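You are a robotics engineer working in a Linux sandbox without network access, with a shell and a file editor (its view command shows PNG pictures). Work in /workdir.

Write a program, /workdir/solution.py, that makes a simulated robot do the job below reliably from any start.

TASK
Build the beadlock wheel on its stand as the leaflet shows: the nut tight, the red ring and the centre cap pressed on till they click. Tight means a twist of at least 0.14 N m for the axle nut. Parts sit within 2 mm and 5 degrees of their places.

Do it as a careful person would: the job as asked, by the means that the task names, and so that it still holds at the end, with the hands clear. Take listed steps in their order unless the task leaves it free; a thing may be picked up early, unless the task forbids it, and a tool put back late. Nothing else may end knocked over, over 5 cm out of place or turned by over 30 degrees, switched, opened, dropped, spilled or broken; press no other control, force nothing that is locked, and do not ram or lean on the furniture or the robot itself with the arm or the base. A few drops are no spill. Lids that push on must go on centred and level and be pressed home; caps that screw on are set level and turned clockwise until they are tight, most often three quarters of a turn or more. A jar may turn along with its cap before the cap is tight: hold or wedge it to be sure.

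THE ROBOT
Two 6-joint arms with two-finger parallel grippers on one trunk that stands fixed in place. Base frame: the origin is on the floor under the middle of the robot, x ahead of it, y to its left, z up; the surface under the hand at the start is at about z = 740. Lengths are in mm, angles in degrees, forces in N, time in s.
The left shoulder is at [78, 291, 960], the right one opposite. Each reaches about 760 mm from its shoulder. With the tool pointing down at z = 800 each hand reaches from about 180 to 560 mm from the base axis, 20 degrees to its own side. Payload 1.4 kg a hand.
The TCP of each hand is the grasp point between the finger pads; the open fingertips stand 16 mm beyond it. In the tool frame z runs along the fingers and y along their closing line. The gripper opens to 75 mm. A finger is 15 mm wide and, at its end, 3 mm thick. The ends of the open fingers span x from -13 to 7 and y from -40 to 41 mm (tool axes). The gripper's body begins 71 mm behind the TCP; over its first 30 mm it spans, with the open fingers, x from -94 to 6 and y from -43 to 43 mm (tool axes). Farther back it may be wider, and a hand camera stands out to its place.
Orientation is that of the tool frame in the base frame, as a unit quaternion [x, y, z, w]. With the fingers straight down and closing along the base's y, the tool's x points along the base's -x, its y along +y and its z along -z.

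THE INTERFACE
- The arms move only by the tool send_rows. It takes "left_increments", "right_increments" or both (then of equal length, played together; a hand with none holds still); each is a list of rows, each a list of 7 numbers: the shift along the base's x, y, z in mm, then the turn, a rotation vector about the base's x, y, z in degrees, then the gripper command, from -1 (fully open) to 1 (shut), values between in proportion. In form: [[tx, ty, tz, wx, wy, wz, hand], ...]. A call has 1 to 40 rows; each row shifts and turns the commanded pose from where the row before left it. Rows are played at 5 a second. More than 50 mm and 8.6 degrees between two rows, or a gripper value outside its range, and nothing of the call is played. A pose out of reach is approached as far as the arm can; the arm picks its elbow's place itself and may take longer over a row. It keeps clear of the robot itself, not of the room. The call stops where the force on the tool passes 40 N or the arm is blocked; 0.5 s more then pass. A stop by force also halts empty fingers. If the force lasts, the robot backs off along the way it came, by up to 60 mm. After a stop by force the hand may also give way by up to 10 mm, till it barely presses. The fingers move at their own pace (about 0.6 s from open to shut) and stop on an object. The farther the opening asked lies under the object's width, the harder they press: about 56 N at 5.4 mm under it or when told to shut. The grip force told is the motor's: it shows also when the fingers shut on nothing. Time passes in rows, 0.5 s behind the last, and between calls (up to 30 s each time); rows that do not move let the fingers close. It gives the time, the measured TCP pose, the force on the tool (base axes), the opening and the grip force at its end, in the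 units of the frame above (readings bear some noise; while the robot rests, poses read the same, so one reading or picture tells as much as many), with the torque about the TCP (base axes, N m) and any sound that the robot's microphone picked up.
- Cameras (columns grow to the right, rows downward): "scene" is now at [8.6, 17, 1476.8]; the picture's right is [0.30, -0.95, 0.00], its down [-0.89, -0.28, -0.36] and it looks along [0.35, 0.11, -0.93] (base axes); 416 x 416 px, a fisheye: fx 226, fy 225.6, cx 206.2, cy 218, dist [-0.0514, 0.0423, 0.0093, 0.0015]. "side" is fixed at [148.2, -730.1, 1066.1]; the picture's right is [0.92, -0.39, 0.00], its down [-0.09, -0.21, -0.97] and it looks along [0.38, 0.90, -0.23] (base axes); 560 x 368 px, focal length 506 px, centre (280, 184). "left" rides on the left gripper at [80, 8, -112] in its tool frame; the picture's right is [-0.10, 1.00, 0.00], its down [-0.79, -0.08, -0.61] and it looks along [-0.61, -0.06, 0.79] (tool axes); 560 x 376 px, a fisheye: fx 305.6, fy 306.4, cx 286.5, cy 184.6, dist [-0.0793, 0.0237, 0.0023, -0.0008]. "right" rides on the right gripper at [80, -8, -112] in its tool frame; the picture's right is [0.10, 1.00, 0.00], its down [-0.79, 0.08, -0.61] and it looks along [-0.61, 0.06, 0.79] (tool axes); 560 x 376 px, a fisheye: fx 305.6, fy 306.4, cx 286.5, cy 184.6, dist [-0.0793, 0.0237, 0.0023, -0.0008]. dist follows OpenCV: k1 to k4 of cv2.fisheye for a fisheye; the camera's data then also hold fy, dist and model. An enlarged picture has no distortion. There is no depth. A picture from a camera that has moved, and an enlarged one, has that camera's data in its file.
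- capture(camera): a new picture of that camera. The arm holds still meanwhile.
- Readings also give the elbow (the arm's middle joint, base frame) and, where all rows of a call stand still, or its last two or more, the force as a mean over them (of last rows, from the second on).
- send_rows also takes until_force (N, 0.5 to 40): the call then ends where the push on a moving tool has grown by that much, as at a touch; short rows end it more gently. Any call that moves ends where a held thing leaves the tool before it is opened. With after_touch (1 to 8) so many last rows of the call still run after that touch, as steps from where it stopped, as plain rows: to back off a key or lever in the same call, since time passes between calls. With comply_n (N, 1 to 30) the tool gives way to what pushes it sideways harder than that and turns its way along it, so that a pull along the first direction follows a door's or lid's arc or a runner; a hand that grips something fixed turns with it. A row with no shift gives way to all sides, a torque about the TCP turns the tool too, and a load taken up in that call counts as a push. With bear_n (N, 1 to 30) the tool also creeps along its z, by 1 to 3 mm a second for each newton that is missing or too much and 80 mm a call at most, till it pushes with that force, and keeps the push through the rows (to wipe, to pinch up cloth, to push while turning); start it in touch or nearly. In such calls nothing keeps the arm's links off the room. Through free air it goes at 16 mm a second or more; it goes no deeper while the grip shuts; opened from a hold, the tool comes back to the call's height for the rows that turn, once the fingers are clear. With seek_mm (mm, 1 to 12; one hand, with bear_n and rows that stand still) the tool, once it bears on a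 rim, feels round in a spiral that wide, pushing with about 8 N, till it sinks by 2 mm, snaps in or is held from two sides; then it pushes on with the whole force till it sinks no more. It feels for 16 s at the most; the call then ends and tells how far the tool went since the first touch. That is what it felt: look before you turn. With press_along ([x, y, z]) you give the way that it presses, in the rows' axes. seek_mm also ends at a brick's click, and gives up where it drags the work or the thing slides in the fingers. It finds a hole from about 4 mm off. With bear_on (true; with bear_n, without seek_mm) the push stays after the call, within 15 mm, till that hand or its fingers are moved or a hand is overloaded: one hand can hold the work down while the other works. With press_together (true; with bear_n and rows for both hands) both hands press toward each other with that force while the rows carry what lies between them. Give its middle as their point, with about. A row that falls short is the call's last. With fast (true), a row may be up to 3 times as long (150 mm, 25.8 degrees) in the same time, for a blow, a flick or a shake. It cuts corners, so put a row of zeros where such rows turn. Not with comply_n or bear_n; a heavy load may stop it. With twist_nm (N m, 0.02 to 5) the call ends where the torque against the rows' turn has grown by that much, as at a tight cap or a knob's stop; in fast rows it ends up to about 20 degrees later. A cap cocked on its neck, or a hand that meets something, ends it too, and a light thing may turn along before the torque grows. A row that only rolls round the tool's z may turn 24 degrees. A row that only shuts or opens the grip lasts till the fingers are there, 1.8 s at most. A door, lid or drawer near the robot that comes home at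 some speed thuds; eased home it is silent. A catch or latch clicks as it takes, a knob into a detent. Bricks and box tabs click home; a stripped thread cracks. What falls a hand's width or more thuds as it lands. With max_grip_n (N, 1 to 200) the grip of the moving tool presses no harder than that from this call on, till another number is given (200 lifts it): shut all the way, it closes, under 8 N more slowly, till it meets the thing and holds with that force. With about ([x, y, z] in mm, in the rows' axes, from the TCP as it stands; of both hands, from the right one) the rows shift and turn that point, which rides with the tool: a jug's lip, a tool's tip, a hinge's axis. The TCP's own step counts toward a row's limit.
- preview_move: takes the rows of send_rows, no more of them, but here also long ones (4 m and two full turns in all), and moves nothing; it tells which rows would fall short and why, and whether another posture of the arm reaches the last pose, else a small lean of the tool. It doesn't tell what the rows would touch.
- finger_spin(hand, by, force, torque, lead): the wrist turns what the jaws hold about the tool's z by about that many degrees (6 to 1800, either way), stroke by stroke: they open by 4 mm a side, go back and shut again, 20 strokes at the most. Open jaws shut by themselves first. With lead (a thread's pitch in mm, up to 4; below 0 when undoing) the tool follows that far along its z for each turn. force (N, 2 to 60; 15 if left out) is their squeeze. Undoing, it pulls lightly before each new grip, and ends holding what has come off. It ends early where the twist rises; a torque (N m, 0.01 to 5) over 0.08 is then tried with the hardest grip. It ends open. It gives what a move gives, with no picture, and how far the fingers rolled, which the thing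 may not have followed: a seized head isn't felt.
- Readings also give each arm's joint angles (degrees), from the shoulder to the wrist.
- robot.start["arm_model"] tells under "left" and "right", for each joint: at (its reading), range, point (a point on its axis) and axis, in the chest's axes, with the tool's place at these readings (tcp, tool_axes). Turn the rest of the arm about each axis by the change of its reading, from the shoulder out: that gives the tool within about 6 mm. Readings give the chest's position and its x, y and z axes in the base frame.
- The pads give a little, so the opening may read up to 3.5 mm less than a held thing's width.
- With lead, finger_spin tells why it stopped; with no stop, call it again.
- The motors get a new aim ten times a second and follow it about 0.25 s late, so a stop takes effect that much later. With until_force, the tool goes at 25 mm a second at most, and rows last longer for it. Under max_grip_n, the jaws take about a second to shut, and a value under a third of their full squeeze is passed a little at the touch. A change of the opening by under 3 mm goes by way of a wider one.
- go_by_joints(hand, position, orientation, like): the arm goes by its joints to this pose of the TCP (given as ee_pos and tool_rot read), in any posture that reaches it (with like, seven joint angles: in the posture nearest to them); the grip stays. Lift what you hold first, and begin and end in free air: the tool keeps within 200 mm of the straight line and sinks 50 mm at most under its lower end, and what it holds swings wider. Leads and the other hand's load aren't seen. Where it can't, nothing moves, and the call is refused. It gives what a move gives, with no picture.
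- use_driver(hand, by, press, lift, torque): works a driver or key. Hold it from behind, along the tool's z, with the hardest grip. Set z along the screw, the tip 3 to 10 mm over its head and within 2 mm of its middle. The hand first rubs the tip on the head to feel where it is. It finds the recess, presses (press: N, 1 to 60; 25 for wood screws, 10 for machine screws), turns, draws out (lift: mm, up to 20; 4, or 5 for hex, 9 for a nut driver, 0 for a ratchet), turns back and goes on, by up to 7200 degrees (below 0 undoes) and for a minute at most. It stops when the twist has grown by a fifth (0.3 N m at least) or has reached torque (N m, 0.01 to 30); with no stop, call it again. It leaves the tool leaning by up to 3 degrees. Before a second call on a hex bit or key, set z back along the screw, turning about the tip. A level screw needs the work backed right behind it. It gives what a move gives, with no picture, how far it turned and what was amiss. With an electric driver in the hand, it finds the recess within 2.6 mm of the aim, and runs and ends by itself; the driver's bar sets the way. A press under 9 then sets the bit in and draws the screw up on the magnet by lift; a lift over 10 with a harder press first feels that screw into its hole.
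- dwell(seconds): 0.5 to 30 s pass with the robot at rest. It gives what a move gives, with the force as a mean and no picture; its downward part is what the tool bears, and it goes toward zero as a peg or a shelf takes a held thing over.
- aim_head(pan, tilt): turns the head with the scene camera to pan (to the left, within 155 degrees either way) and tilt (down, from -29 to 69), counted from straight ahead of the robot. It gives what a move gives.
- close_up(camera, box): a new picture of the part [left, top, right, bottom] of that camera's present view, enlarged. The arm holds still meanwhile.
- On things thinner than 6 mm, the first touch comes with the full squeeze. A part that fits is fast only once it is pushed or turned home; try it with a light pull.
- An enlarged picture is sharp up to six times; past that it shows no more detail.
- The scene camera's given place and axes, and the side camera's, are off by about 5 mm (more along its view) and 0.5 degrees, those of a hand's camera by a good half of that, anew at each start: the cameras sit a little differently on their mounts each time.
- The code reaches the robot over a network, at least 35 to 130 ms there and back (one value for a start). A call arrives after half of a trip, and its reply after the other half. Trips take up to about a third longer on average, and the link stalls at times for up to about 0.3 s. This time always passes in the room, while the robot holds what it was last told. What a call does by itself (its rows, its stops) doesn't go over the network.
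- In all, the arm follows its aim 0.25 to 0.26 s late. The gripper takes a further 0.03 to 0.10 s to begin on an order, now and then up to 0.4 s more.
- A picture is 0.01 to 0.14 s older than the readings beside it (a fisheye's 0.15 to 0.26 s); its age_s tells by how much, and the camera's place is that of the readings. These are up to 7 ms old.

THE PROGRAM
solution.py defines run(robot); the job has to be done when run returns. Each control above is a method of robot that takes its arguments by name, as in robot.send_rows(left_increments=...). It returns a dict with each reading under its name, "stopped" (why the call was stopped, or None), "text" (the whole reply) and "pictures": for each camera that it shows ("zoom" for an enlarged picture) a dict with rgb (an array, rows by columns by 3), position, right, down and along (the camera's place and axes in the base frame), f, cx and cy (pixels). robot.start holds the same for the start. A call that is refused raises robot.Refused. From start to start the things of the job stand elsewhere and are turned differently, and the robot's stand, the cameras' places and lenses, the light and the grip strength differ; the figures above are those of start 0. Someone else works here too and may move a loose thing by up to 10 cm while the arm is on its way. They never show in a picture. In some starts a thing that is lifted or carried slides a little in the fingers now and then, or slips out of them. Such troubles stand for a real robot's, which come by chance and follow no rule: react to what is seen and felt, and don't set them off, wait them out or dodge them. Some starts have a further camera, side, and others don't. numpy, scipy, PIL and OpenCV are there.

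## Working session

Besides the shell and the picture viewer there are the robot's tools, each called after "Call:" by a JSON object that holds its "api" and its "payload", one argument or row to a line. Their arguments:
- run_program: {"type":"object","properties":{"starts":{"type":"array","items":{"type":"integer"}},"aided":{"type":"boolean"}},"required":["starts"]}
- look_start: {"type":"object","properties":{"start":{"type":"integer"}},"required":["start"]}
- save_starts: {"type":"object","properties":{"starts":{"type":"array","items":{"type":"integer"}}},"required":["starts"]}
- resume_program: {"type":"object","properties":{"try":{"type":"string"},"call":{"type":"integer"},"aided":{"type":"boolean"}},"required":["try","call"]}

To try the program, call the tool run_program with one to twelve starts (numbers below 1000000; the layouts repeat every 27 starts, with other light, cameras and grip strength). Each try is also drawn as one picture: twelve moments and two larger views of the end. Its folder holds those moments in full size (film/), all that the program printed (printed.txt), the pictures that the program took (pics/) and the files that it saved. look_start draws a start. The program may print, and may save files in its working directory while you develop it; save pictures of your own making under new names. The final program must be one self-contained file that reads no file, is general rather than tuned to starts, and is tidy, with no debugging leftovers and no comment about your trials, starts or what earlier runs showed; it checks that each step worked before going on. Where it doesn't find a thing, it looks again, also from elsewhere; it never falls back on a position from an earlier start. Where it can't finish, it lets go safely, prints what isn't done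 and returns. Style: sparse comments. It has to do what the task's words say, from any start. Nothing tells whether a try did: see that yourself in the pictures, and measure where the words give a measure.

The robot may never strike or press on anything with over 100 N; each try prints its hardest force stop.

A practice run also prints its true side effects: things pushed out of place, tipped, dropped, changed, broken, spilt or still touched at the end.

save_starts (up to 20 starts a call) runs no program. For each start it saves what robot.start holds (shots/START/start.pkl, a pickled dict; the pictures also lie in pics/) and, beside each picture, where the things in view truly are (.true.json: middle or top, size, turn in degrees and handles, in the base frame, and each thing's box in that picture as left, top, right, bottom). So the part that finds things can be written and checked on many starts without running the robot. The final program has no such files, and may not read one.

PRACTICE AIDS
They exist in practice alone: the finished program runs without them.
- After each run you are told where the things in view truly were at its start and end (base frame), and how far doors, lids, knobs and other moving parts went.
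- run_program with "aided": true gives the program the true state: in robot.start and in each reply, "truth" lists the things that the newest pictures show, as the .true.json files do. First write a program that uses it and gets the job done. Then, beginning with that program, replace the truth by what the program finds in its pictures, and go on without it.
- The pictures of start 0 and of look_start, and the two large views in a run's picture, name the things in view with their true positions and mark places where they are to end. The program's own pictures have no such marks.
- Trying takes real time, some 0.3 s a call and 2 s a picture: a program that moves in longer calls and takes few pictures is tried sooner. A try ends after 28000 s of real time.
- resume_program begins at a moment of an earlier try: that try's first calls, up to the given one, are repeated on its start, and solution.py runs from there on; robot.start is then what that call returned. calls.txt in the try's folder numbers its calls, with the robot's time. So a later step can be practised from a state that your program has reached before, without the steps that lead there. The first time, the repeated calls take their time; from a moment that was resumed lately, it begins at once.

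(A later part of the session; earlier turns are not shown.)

View /workdir/v/a.png

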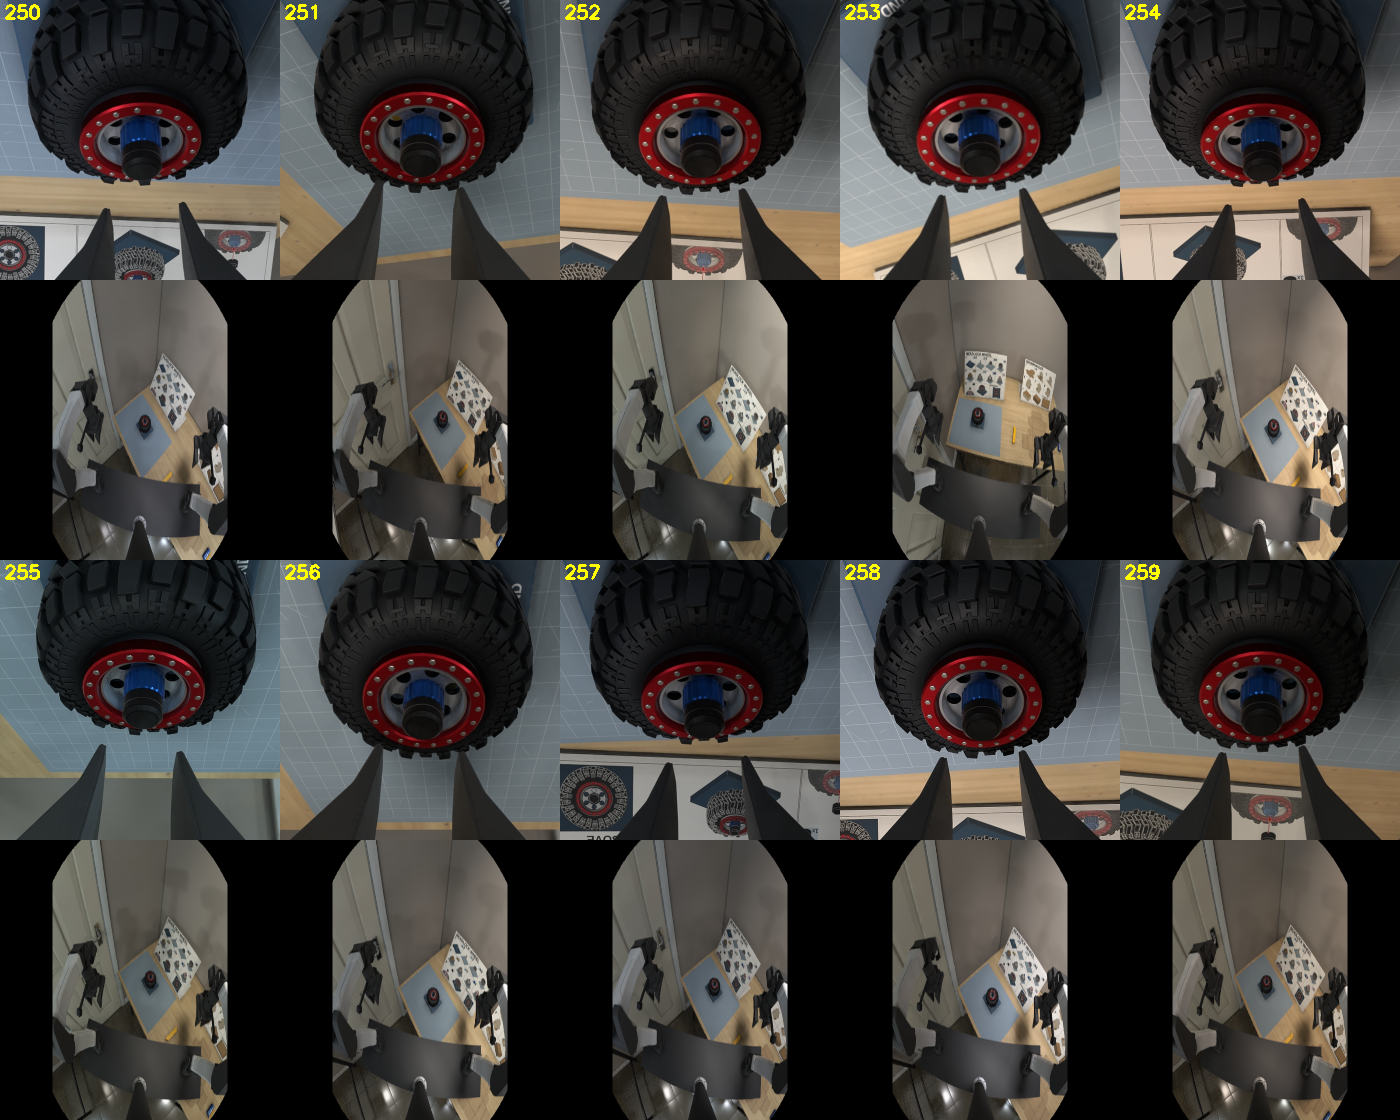

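```bash
cd /workdir; cmp solution.py bk58/solution.py && echo same; wc -l solution.py; sed -n 322,350p runs/058_start250/calls.txt | cut -c1-260
```

```text
same
2112 solution.py
322 430.9 s send_rows
323 432.5 s send_rows
324 435.9 s send_rows
325 436.7 s send_rows
326 439.1 s send_rows
327 443.6 s send_rows
328 445.4 s send_rows
329 446.2 s go_by_joints
330 449.6 s send_rows
331 450.4 s send_rows
332 453.0 s send_rows
333 457.5 s send_rows
334 458.9 s send_rows
335 459.7 s go_by_joints
336 463.1 s send_rows
337 463.9 s send_rows
338 466.3 s send_rows
339 470.8 s send_rows
340 472.0 s send_rows
341 475.4 s send_rows
342 476.2 s send_rows
343 478.4 s send_rows
344 482.8 s send_rows
345 484.4 s send_rows
346 485.2 s go_by_joints
347 488.6 s send_rows
348 488.7 s close_up
349 489.5 s close_up
350 490.4 s send_rows
```

```bash
cd /workdir; ls runs | tail -15; cat runs/058_start250/printed.txt | tail -20; grep -n "open(\|imread\|np.load\|pickle\|imwrite" solution.py
```

```text
057_start241
057_start242
057_start243
057_start245
057_start248
058_start250
058_start251
058_start252
058_start253
058_start254
058_start255
058_start256
058_start257
058_start258
058_start259
The wheel is built.
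```

```bash
cd /workdir; grep -n "go_by_joints" solution.py; grep -n "^def \|^class \|    def " solution.py | sed -n 1,200p
```

```text
919:            self.read(self.robot.go_by_joints(hand=self.side, position=place, orientation=axes, like=angles))
13:def unit(v):
17:def turn(vec_deg):
21:def turn_of(matrix):
25:def tool_axes(heading, lean):
30:class Pose:
31:    def __init__(self, p, R=None):
35:    def __matmul__(self, other):
38:    def inv(self):
41:    def at(self, pts):
44:    def local(self, pts):
47:    def shifted(self, d):
50:    def turned(self, vec_deg, about):
54:    def to(self, other):
58:    def plus(self, step):
62:    def tilt(self):
66:    def toward(self):
71:    def yaw(self):
75:class Cam:
76:    def __init__(self, pic):
85:    def pixels(self, pts):
94:    def rays(self, uv):
105:    def on_plane(self, uv, z):
109:    def placed(self, pose):
115:    def pose(self):
119:class Kinematics:
120:    def __init__(self, model, chest):
131:    def forward(self, q):
143:    def inverse(self, goal, q):
163:def ridge_points(cam, sigma=1.0):
195:def grid_pose(cam, mat, covered, loose=8.0):
252:def circle(r, z, centre=(0, 0), gap=1.2):
257:def segment(a, b, gap=1.0):
264:def hex_corners(flats, z):
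269:def hexagon(flats, z, gap=0.6):
274:def web(z):
280:class Shape:
283:    def __init__(self, section, rings, walls=(), marks=None, sixfold=False, hex_above=None):
292:    def middle(self, pose):
295:    def levels(self, pose):
300:    def inside(self, pts):
308:    def hides(self, pose, pts, eye):
323:    def edges(self, pose, eye, marks=True):
336:class Group:
339:    def __init__(self, members):
342:    def middle(self, pose):
345:    def edges(self, pose, eye, marks=True):
349:    def hides(self, pose, pts, eye):
353:class Picture(Cam):
358:    def __init__(self, pic, tint=np.zeros(3)):
364:    def sample(self, image, uv):
368:    def mark_fingers(self, mount, gap):
376:    def behind_fingers(self, pts, uv):
383:    def within(self, uv, margin=3):
386:    def in_view(self, pts):
392:    def shows(self, shape, pose):
395:    def colour(self, pts):
399:    def balance(self, pts, hue):
406:    def visible(self, shape, pose, others=(), marks=True):
415:    def crossings(self, uv, normal, span):
430:    def edge_maps(self):
445:    def slides(self, uv, normal, reach, count=3):
462:def refine(pic, shape, pose, doubt, others=(), marks=True, prior=None, frame=np.eye(3), widths=COARSE_TO_FINE[1:]):
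490:def best_yaw(pic, shape, pose, others=(), angles=np.arange(0, 60, 3)):
504:def find_upright(pic, shape, pose, reach, others=(), count=3):
525:def fit_near(pic, shape, poses, prior, doubt, others=(), reach=0.0, frame=np.eye(3)):
539:def upright_edges(flats, z0, z1):
543:def plate_edges(x, y, z):
585:def has_colour(pic, shape, pose):
597:def grid_heading(pics):
607:    def order(heading):
614:def search(pics, shape, centre, reach, room=None, yaws=(0,)):
645:def attitudes(shape, middles, tilts=range(0, 181, 18)):
652:def wrong_face(pic, shape, pose):
658:    def colours(r):
667:def at_rest(pic, shape, pose, room):
677:def could_lie(pic, shape, pose, room):
688:def find_tumbled(pic, shape, guesses, reach, room):
712:def fallen_guesses(pic, shape, point, room):
723:def find_tyre(pic, near, reach, room):
729:    def contrast(pose, band):
748:class Trouble(Exception):
752:class Slipped(Trouble):
756:class StandLost(Trouble):
760:class NoGrip(Trouble):
764:class Calibration:
769:    def __init__(self, kin):
773:    def nearness(self, tool):
776:    def weights(self, q):
780:    def tool(self, q):
786:    def joints(self, goal, q, rounds=6):
798:    def slopes(self, q, point):
801:        def spin(ways, centres):
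804:        def slide(ways):
811:    def come_to(self, q):
817:    def spread(self, q, point):
821:    def learn(self, q, mount, seen, noise, gate=45):
837:class Arm:
844:    def __init__(self, robot, side):
856:    def read(self, reply):
869:    def tool(self):
873:    def load(self):
877:    def twist(self):
881:    def bearing(self, point):
884:    def joints(self, goal, q=None):
890:    def send(self, aims, hold=1, **options):
914:    def take_stock(self):
921:    def leads(self, path):
931:    def give(self, force, torque=(0, 0, 0)):
936:    def line(self, goal, step=20.0, start=None, q=None):
946:    def move(self, goal, step=20.0, hold=1):
949:    def rise(self, by, step=20.0, hold=1):
952:    def fall(self, goal, top, bottom):
959:    def hover(self, goal, height, slope=UP):
972:    def astray(self, goal, height):
976:    def sink(self, goal, press=0.0):
981:    def wiggle(self, size=1.0, roll=0.0):
988:    def swing(self, q_end, hold=1):
1002:    def press(self, force, rows=3):
1008:    def relax(self):
1011:    def open_to(self, gap, hold=2, **options):
1024:class Grip:
1025:    def on(self, place, heading, lean):
1030:class Pinch(Grip):
1033:    def __init__(self, width, opening, low, bite, feel=False):
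1038:    def tool(self, foot, heading, lean):
1047:    def slope(self, tool):
1051:class WaistPinch(Pinch):
1054:    def __init__(self, shape, place):
1060:    def on(self, place, heading, lean):
1064:class WallPinch(Grip):
1070:    def slope(self, tool):
1073:    def tool(self, foot, heading, lean):
1079:def hand_points(gap):
1092:def off_plate(pts):
1096:class Room:
1099:    def __init__(self):
1103:    def stacked(self):
1106:    def stack(self):
1109:    def besides(self, shape):
1112:    def by_stand(self, point, reach):
1115:    def may_hold(self, shape, point):
1122:    def distance(self, pts, without=()):
1131:    def free_spots(self, shape, arm):
1138:    def off_wall(self, pts):
1141:    def clearance(self, tool, gap, without=()):
1148:def posture(arm, tool):
1167:def aloft(tool):
1171:def pose_cost(arm, room, tool, gap, without):
1187:def sixths(angle):
1191:def best_landing(arm, room, held, gap, foot, yaw=None):
1203:def best_rest(arm, room, shape, held, gap, spots):
1219:def aligned(shape, place, heading):
1226:def grips(arms, shape, leans, place):
1237:def best_grip(arms, room, shape, grip, leans, place, onward, failed=()):
1263:class Eyes:
1266:    def __init__(self, robot, room):
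1271:    def enlarged(self, camera, u, v, half):
1275:    def head_views(self, pan):
1284:    def survey(self, pics):
1298:    def snap(self, arm, point, size):
1309:    def fit_fingers(self, arm):
1325:    def covered(self, pic, arm):
1337:    def wide_views(self, arm):
1345:    def by_grid(self, pic, arm):
1351:    def anchor(self, arm):
1376:    def learn_from(self, pic, arm):
1386:    def fix(self, arm):
1394:    def locate(self, arm, shape, pose, reach):
1413:    def sees(self, arm, point):
1418:    def look_round(self, arm, shape, point):
1432:    def in_grip(self, arm, shape, pose):
1444:    def in_hand(self, pic, arm, others=(), settled=True):
1468:    def felt_at(self, arm, higher):
1475:    def at_stand(self, arm):
1495:    def find_stand(self, arm, least_score):
1508:class Step:
1512:    def __init__(self, shape, grip, mouth, on, let_go, seat, push=None):
1529:class Job:
1530:    def __init__(self, robot):
1537:    def park(self, arm, wider=0):
1542:    def travel(self, arm, goal):
1554:    def use(self, arm):
1571:    def landing(self, arm, step, held):
1575:    def plan(self, step):
1580:        def direct(place):
1584:        def shifted(spots):
1604:    def sight(self, arm, shape, reach):
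1615:    def view(self, point):
1632:    def scan(self, shape, near, thorough):
1649:    def find(self, shape, near):
1662:    def fetch(self, step):
1684:    def grasp(self, arm, shape, heading, lean):
1711:    def let_go(self, arm, grip):
1718:    def set_down(self, arm, spots):
1737:    def lean_over(self, arm, shape, pose):
1747:    def look(self, arm):
1754:    def over(self, arm, yaw, point):
1757:    def line_up(self, arm, yaw, point):
1765:    def enter(self, arm, step):
1795:    def mount(self, arm, step):
```

```bash
cd /workdir; grep -n "#" solution.py | head -80; ls runs/058_start250 runs/058_start250/film
```

```text
576:                   (-42, -44, 11.5, 18), (-50, -55, 12, 22), (-71, -94, 12, 22)])  # z, x from, x to, thickness
1021:          NUT: (20, 6), RING: (58, 3.5), CAP: (19, 4.5)}  # width, z
1260:SURE = {HUB: 0.47, BACK: 0.42, BRASS: 0.36, FRONT: 0.47, NUT: 0.38, RING: 0.36, CAP: 0.52}  # least scores for a tumbled part
1459:            # One picture tells little of depth, so the gripped spot is taken to slide straight down only.
runs/058_start250:
calls.txt
film
film.png
pics
printed.txt
solution.py

runs/058_start250/film:
00_0s.png
01_34s.png
02_60s.png
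03_96s.png
04_126s.png
05_184s.png
06_230s.png
07_321s.png
08_401s.png
09_557s.png
10_651s.png
11_737s.png
```

```bash
cd /workdir; sed -n 886,922p solution.py; sed -n 1900,2112p solution.py
```

```text
        if q is None:
            raise Trouble("a pose is out of the %s arm's reach" % self.side)
        return q

    def send(self, aims, hold=1, **options):
        """Plays joint aims as rows, which count in tenths. Gives why they ended early, if they did."""
        rows, pose, why = [], self.sent, None
        for aim in aims:
            goal = self.kin.forward(aim)[0]
            way = pose.to(goal)
            rows_long = max(np.linalg.norm(way[:3]) / 48, np.linalg.norm(way[3:]) / 8.3) / (3 if options.get("fast") else 1)
            for left in range(max(int(np.ceil(rows_long)), 1), 0, -1):
                step = np.round(pose.to(goal) / left, 1)
                rows.append([*step.tolist(), self.grip])
                pose = pose.plus(step)
        rows += [[0.0] * 6 + [self.grip]] * hold
        for i in range(0, len(rows), 40):
            self.read(self.robot.send_rows(**{self.side + "_increments": rows[i:i + 40]}, **options))
            why = self.reply["stopped"] or next((k for k in self.reply if "reach" in k), None)
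            if why:
                self.take_stock()
                break
        else:
            self.sent, self.aim = pose, aims[-1] if len(aims) else self.aim
        if self.holding and ("left the tool" in str(why) or self.gap < self.span - 6):
            raise Slipped("a part slipped out of the %s hand" % self.side)
        return why

    def take_stock(self):
        """After rows that ended early, makes the commanded pose the measured one."""
        self.sent, self.aim = self.told, self.q.copy()
        place, axes, angles = (self.reply[self.side + key] for key in ("_ee_pos", "_tool_rot", "_joint angles"))
        with contextlib.suppress(self.robot.Refused):
            self.read(self.robot.go_by_joints(hand=self.side, position=place, orientation=axes, like=angles))

    def leads(self, path):
        """Aims that carry each joint along a path against its friction."""
        arm.sink(goal, 2)
        self.pushes += 1
        if step.shape in (RING, CAP):
            self.fast |= self.clicks(arm, (4, 9, 14, 19, 23)) or self.pushes > 1
        else:
            arm.press(6)
            arm.press(10)
        arm.relax()
        arm.move(aloft(arm.tool).shifted(-UP * 15), 10)
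        arm.open_to(step.grip.opening)

    def sweep(self, step):
        """The arm and the lean that can turn the nut farthest at a stroke, and the stroke's first and last headings."""
        foot, ways = self.room.stand.at([0, 0, step.seat]), []
        for arm, (lean, cost) in itertools.product(self.arms, {10: 0, 20: 10, 0: 20, 30: 40}.items()):
            headings = arm.bearing(foot) + np.arange(100, -101, -10)
            free = [pose_cost(arm, self.room, step.grip.tool(foot, heading, lean), 30, (AXLE,)) < 9.5 for heading in headings]
            for ok, run in itertools.groupby(zip(free, headings), key=lambda pair: pair[0]):
                span = [heading for _, heading in run]
                if ok and len(span) > 4:
                    ways.append((span[0] - span[-1] - cost - 40 * (arm is not self.working), arm, lean, span[0], span[-1]))
        if not ways:
            raise Trouble("neither arm can turn the nut")
        return max(ways, key=lambda way: way[0])[1:]

    def arc(self, arm, step, lean, z, first, last, stride):
        """Joint angles for the hand as it turns round the axle."""
        path = []
        for heading in np.linspace(first, last, int(np.ceil(abs(last - first) / stride)) + 1)[1:]:
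            path.append(arm.joints(step.grip.tool(self.seen_stand.at([0, 0, z]), heading, lean), path[-1] if path else None))
        return path

    def stroke(self, arm, step, lean, z, first, last, squeeze, stride):
        """Grips the nut, and gives the aims that turn it while bearing on it lightly."""
        arm.move(step.grip.tool(self.seen_stand.at([0, 0, z]), first, lean), hold=0)
        arm.open_to(0, 5, max_grip_n=squeeze)
        push = arm.give(-UP * 3)
        return [aim + push for aim in arm.leads(self.arc(arm, step, lean, z - 0.5, first, last, stride))]

    def back_stroke(self, arm, step, lean, z, first, last):
        arm.open_to(30, 2)
        arm.send(arm.leads(self.arc(arm, step, lean, z, last, first, 16)), 2, fast=True)

    def screw(self, step, z):
        """Runs the nut down with a light grip, which slips before it can do harm, and then tightens it."""
        arm, lean, first, last = self.sweep(step)
        self.use(arm)
        arm.open_to(30, 0)
        self.travel(arm, step.grip.tool(self.room.stand.at([0, 0, z + 25]), first, lean))
        self.look(arm)
        arm.hover(step.grip.tool(self.seen_stand.at([0, 0, z]), first, lean), 8)
        self.look(arm)
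        arm.sink(step.grip.tool(self.seen_stand.at([0, 0, z]), first, lean))
        advance, idle, running = THREAD_PITCH * (first - last) / 360, 0, []
        while z > step.seat + 0.7:
            before = z
            for _ in range(int(np.clip((z - step.seat) / advance, 1, 5))):
                arm.send(self.stroke(arm, step, lean, z, first, last, 14, 12), 3, fast=True)
                running.append(arm.twist)
                z -= advance
                self.back_stroke(arm, step, lean, z, first, last)
            z = self.nut_height(arm, z, before)
            idle = idle + 1 if z > before - 0.2 else 0
            if idle and z < step.seat + 1.5:
                break
            if idle > 1:
                raise Trouble("the nut does not run down its thread")
        self.tighten(arm, step, lean, first, last, max(np.median(running or [0.13]), 0.08))
        self.let_go(arm, step.grip)

    def tighten(self, arm, step, lean, first, last, friction):
        """Turns on with the full grip, a little at a time, till the twist beyond the wrist's friction is ample."""
        most = 0.0
        for _ in range(int(1500 / (first - last)) + 1):
            aims = self.stroke(arm, step, lean, step.seat + 0.2, first, last, 200, 6)
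            while aims:
                count = 3 if most < TIGHT else 2
                arm.send(aims[:count], 3)
                gripped = arm.gap > step.grip.width - 5
                aims, most = aims[count:], max(most, (arm.twist - friction) * gripped)
                if most > AMPLE_TWIST:
                    return
            arm.relax()
            self.back_stroke(arm, step, lean, step.seat, first, last)
        if most < 1.3 * TIGHT:
            raise Trouble("the nut would not tighten")

    def nut_height(self, arm, low, high):
        self.look(arm)
        stand = self.seen_stand
        pic = self.eyes.snap(arm, stand.at([0, 0, low + 10]), 60)
        stack = [(part, stand @ at) for part, at in self.room.built]
        pose, score = max((refine(pic, NUT, Pose(stand.at([0, 0, z])), [0.4, 0.4, 2, 0.5, 0.5, 0], stack, widths=COARSE_TO_FINE)
                           for z in (low - 3, low - 1.5, low, high)), key=lambda fit: fit[1])
        if score < 0.3:
            raise Trouble("the nut is not seen on the axle")
        return stand.local(pose.p)[2]

    def finish(self, step, seen):
        """Brings a part that sits on the stack home. Tells whether it is."""
        shape = step.shape
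        if shape is NUT and seen.p[2] < step.let_go + 2 and seen.tilt < 5:
            self.screw(step, seen.p[2])
            return True
        home = seen.p[2] < step.seat + 2 and seen.tilt < 3
        if home and (self.fast or shape not in (RING, CAP)):
            return True
        jammed = shape is TYRE and self.pushes > 1
        if step.push is not None and not jammed and seen.p[2] < (step.let_go if shape is BRASS else step.mouth + 3):
            self.push(step, seen)
        else:
            self.room.places[shape] = self.room.stand @ Pose(seen.p, turn([0, 0, seen.yaw]))
        return False

    def recover(self, step, mishap):
        """Frees the hand after a mishap. Gives where the part was last."""
        arm, room = self.working, self.room
        last = (arm.tool @ arm.holding[0][1]).p if arm.holding else room.places.get(step.shape, room.stand).p
        self.fast |= "snap" in arm.heard
        if self.taken_by and not isinstance(mishap, Slipped):
            self.failed.append(self.taken_by)
        lost = isinstance(mishap, StandLost) and not self.eyes.find_stand(arm, 0.38)
        if arm.holding and not isinstance(mishap, Slipped):
            self.put_aside(arm)
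        else:
            arm.holding = []
            arm.open_to(max(step.grip.opening, arm.gap), max_grip_n=200)
            arm.move(aloft(arm.tool), 10)
        if lost:
            self.view(room.stand.p)
            self.eyes.find_stand(self.working, 0.3)
        if isinstance(mishap, NoGrip):
            self.find(step.shape, last)
        return last

    def put_aside(self, arm):
        arm.relax()
        arm.move(aloft(arm.tool), 8)
        self.set_down(arm, self.room.free_spots(arm.holding[0][0], arm)[:20])

    def build(self, step):
        """Gets one part home, whatever state a mishap has left it in."""
        room, shape = self.room, step.shape
        self.failed, self.taken_by, self.fast, self.pushes, self.shifts = [], None, False, 0, 0
        for arm in self.arms:
            arm.heard = ""
        last, yaw, mishap = room.stand.p, 0.0, None
        for _ in range(8):
            try:
                if mishap:
                    trouble, mishap = mishap, None
                    last = self.recover(step, trouble)
                    if shape not in room.places and room.by_stand(last, 70):
                        self.view(room.stand.p)
                if shape in room.places:
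                    yaw, last = self.mount(self.fetch(step), step), room.stand.p
                seen = self.on_stack(self.working, step, yaw) if room.by_stand(last, 70) else None
                if seen is None:
                    self.find(shape, last)
                elif self.finish(step, seen):
                    room.built.append((shape, Pose([0, 0, step.seat], turn([0, 0, seen.yaw]))))
                    return
            except (Trouble, self.robot.Refused) as trouble:
                mishap = trouble
        raise mishap or Trouble("the %s would not go home" % step.name)

    def begin(self):
        """Surveys the table with the hands in two places, since they hide some of it, and finds the rest from close by."""
        pics = self.eyes.head_views(10)
        for pan, wider in ((10, 0), (25, 14), (-10, 14)):
            for arm in self.arms:
                self.park(arm, wider)
            pics += self.eyes.head_views(pan)
            if self.eyes.survey(pics):
                break
        else:
            raise Trouble("the stand is nowhere to be seen")
        for arm in sorted(self.arms, key=lambda arm: np.linalg.norm(arm.kin.pts[0] - self.room.stand.p)):
            with contextlib.suppress(Trouble):
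                self.use(arm)
        for step in STEPS * 2:
            if step.shape not in self.room.places:
                self.find(step.shape, self.room.stand.p)

    def leave(self):
        """Puts down what a hand still holds, and takes the hands away."""
        arm = self.working
        if arm is None:
            return
        if arm.holding:
            try:
                self.put_aside(arm)
            except (Trouble, self.robot.Refused) as trouble:
                print("A part could not be put down:", trouble)
        arm.holding = []
        arm.open_to(min(arm.gap + 10, 75))
        try:
            self.park(arm)
        except (Trouble, self.robot.Refused) as trouble:
            print("The hand could not be taken away:", trouble)


def run(robot):
    job, todo = Job(robot), list(STEPS)
    try:
        job.begin()
        while todo:
            job.build(todo[0])
            todo.pop(0)
        print("The wheel is built.")
    except (Trouble, robot.Refused) as trouble:
        print("Not done: %s (%s)." % (", ".join(step.name for step in todo), trouble))
    job.leave()
```

View /workdir/runs/058_start250/film.png

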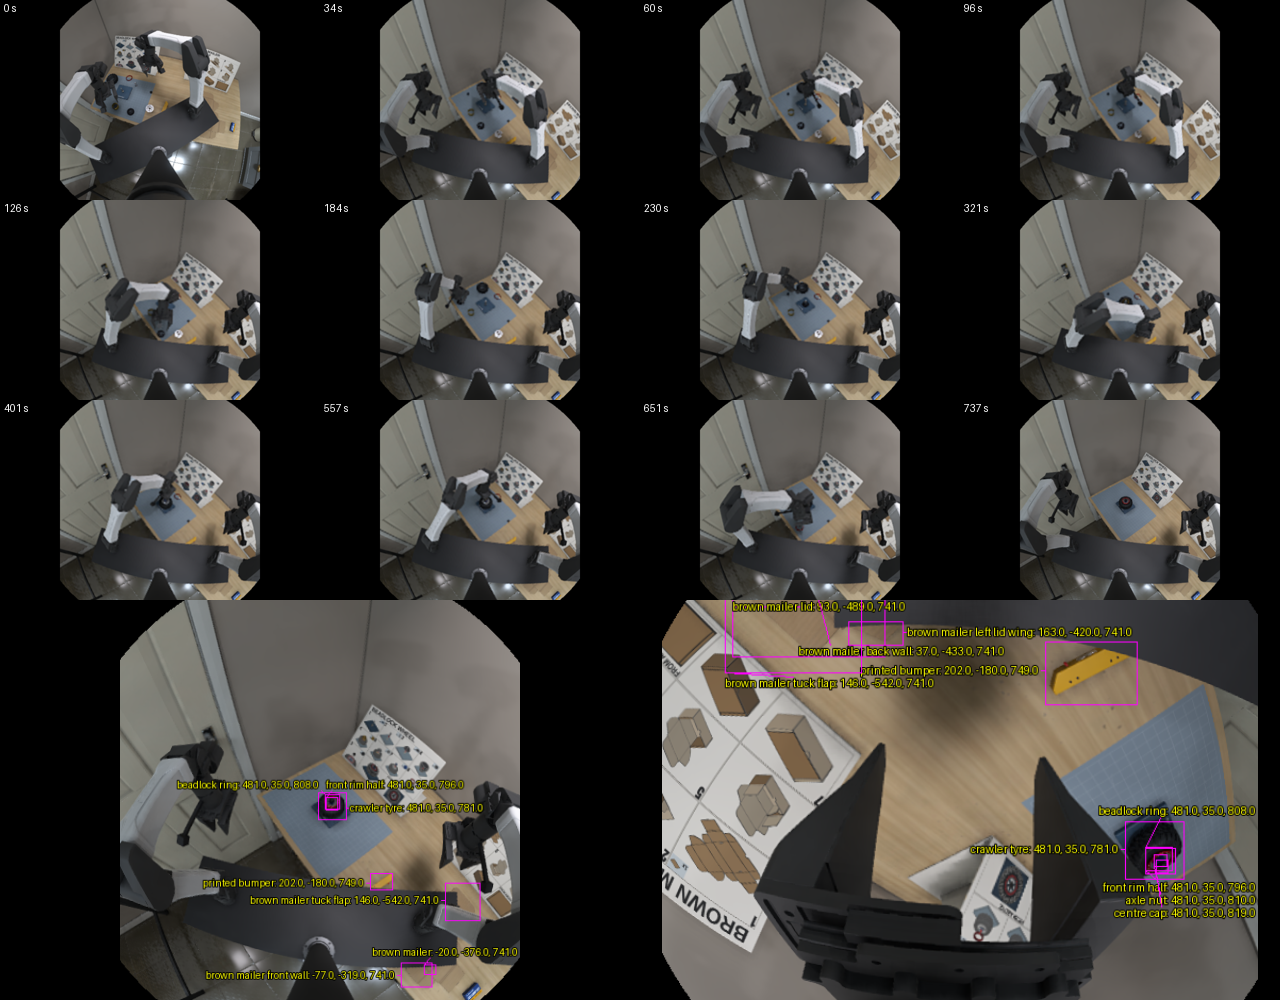

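```bash
cd /workdir; for s in 250 251 252 253 254 255 256 257 258 259; do d=runs/058_start$s; printf "%s: %s | same file: %s | early-ended: %s\n" $s "$(tail -1 $d/printed.txt)" "$(cmp -s solution.py $d/solution.py && echo yes || echo no)" "$(grep -c go_by_joints $d/calls.txt)"; done; grep -n "AMPLE_TWIST\s*=\|TIGHT.*=" solution.py | head; grep -n -A14 "def clicks" solution.py
```

```text
250: The wheel is built. | same file: yes | early-ended: 4
251: The wheel is built. | same file: yes | early-ended: 6
252: The wheel is built. | same file: yes | early-ended: 0
253: The wheel is built. | same file: yes | early-ended: 0
254: The wheel is built. | same file: yes | early-ended: 0
255: The wheel is built. | same file: yes | early-ended: 0
256: The wheel is built. | same file: yes | early-ended: 0
257: The wheel is built. | same file: yes | early-ended: 0
258: The wheel is built. | same file: yes | early-ended: 0
259: The wheel is built. | same file: yes | early-ended: 0
1525:THREAD_PITCH, TIGHT, AMPLE_TWIST = 1.0, 0.14, 0.24
1819:    def clicks(self, arm, forces):
1820-        for force in forces:
1821-            if "snap" not in arm.heard:
1822-                arm.press(force)
1823-        return "snap" in arm.heard
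1824-
1825-    def holds(self, arm):
1826-        """Tries the gripped part with a light pull."""
1827-        arm.relax()
1828-        start = arm.tool
1829-        for height in (4, 7, 9):
1830-            arm.move(start.shifted(UP * height), 3, 2)
1831-            if arm.tool.p[2] > start.p[2] + 4.5:
1832-                arm.move(start, 3)
1833-                return False
```

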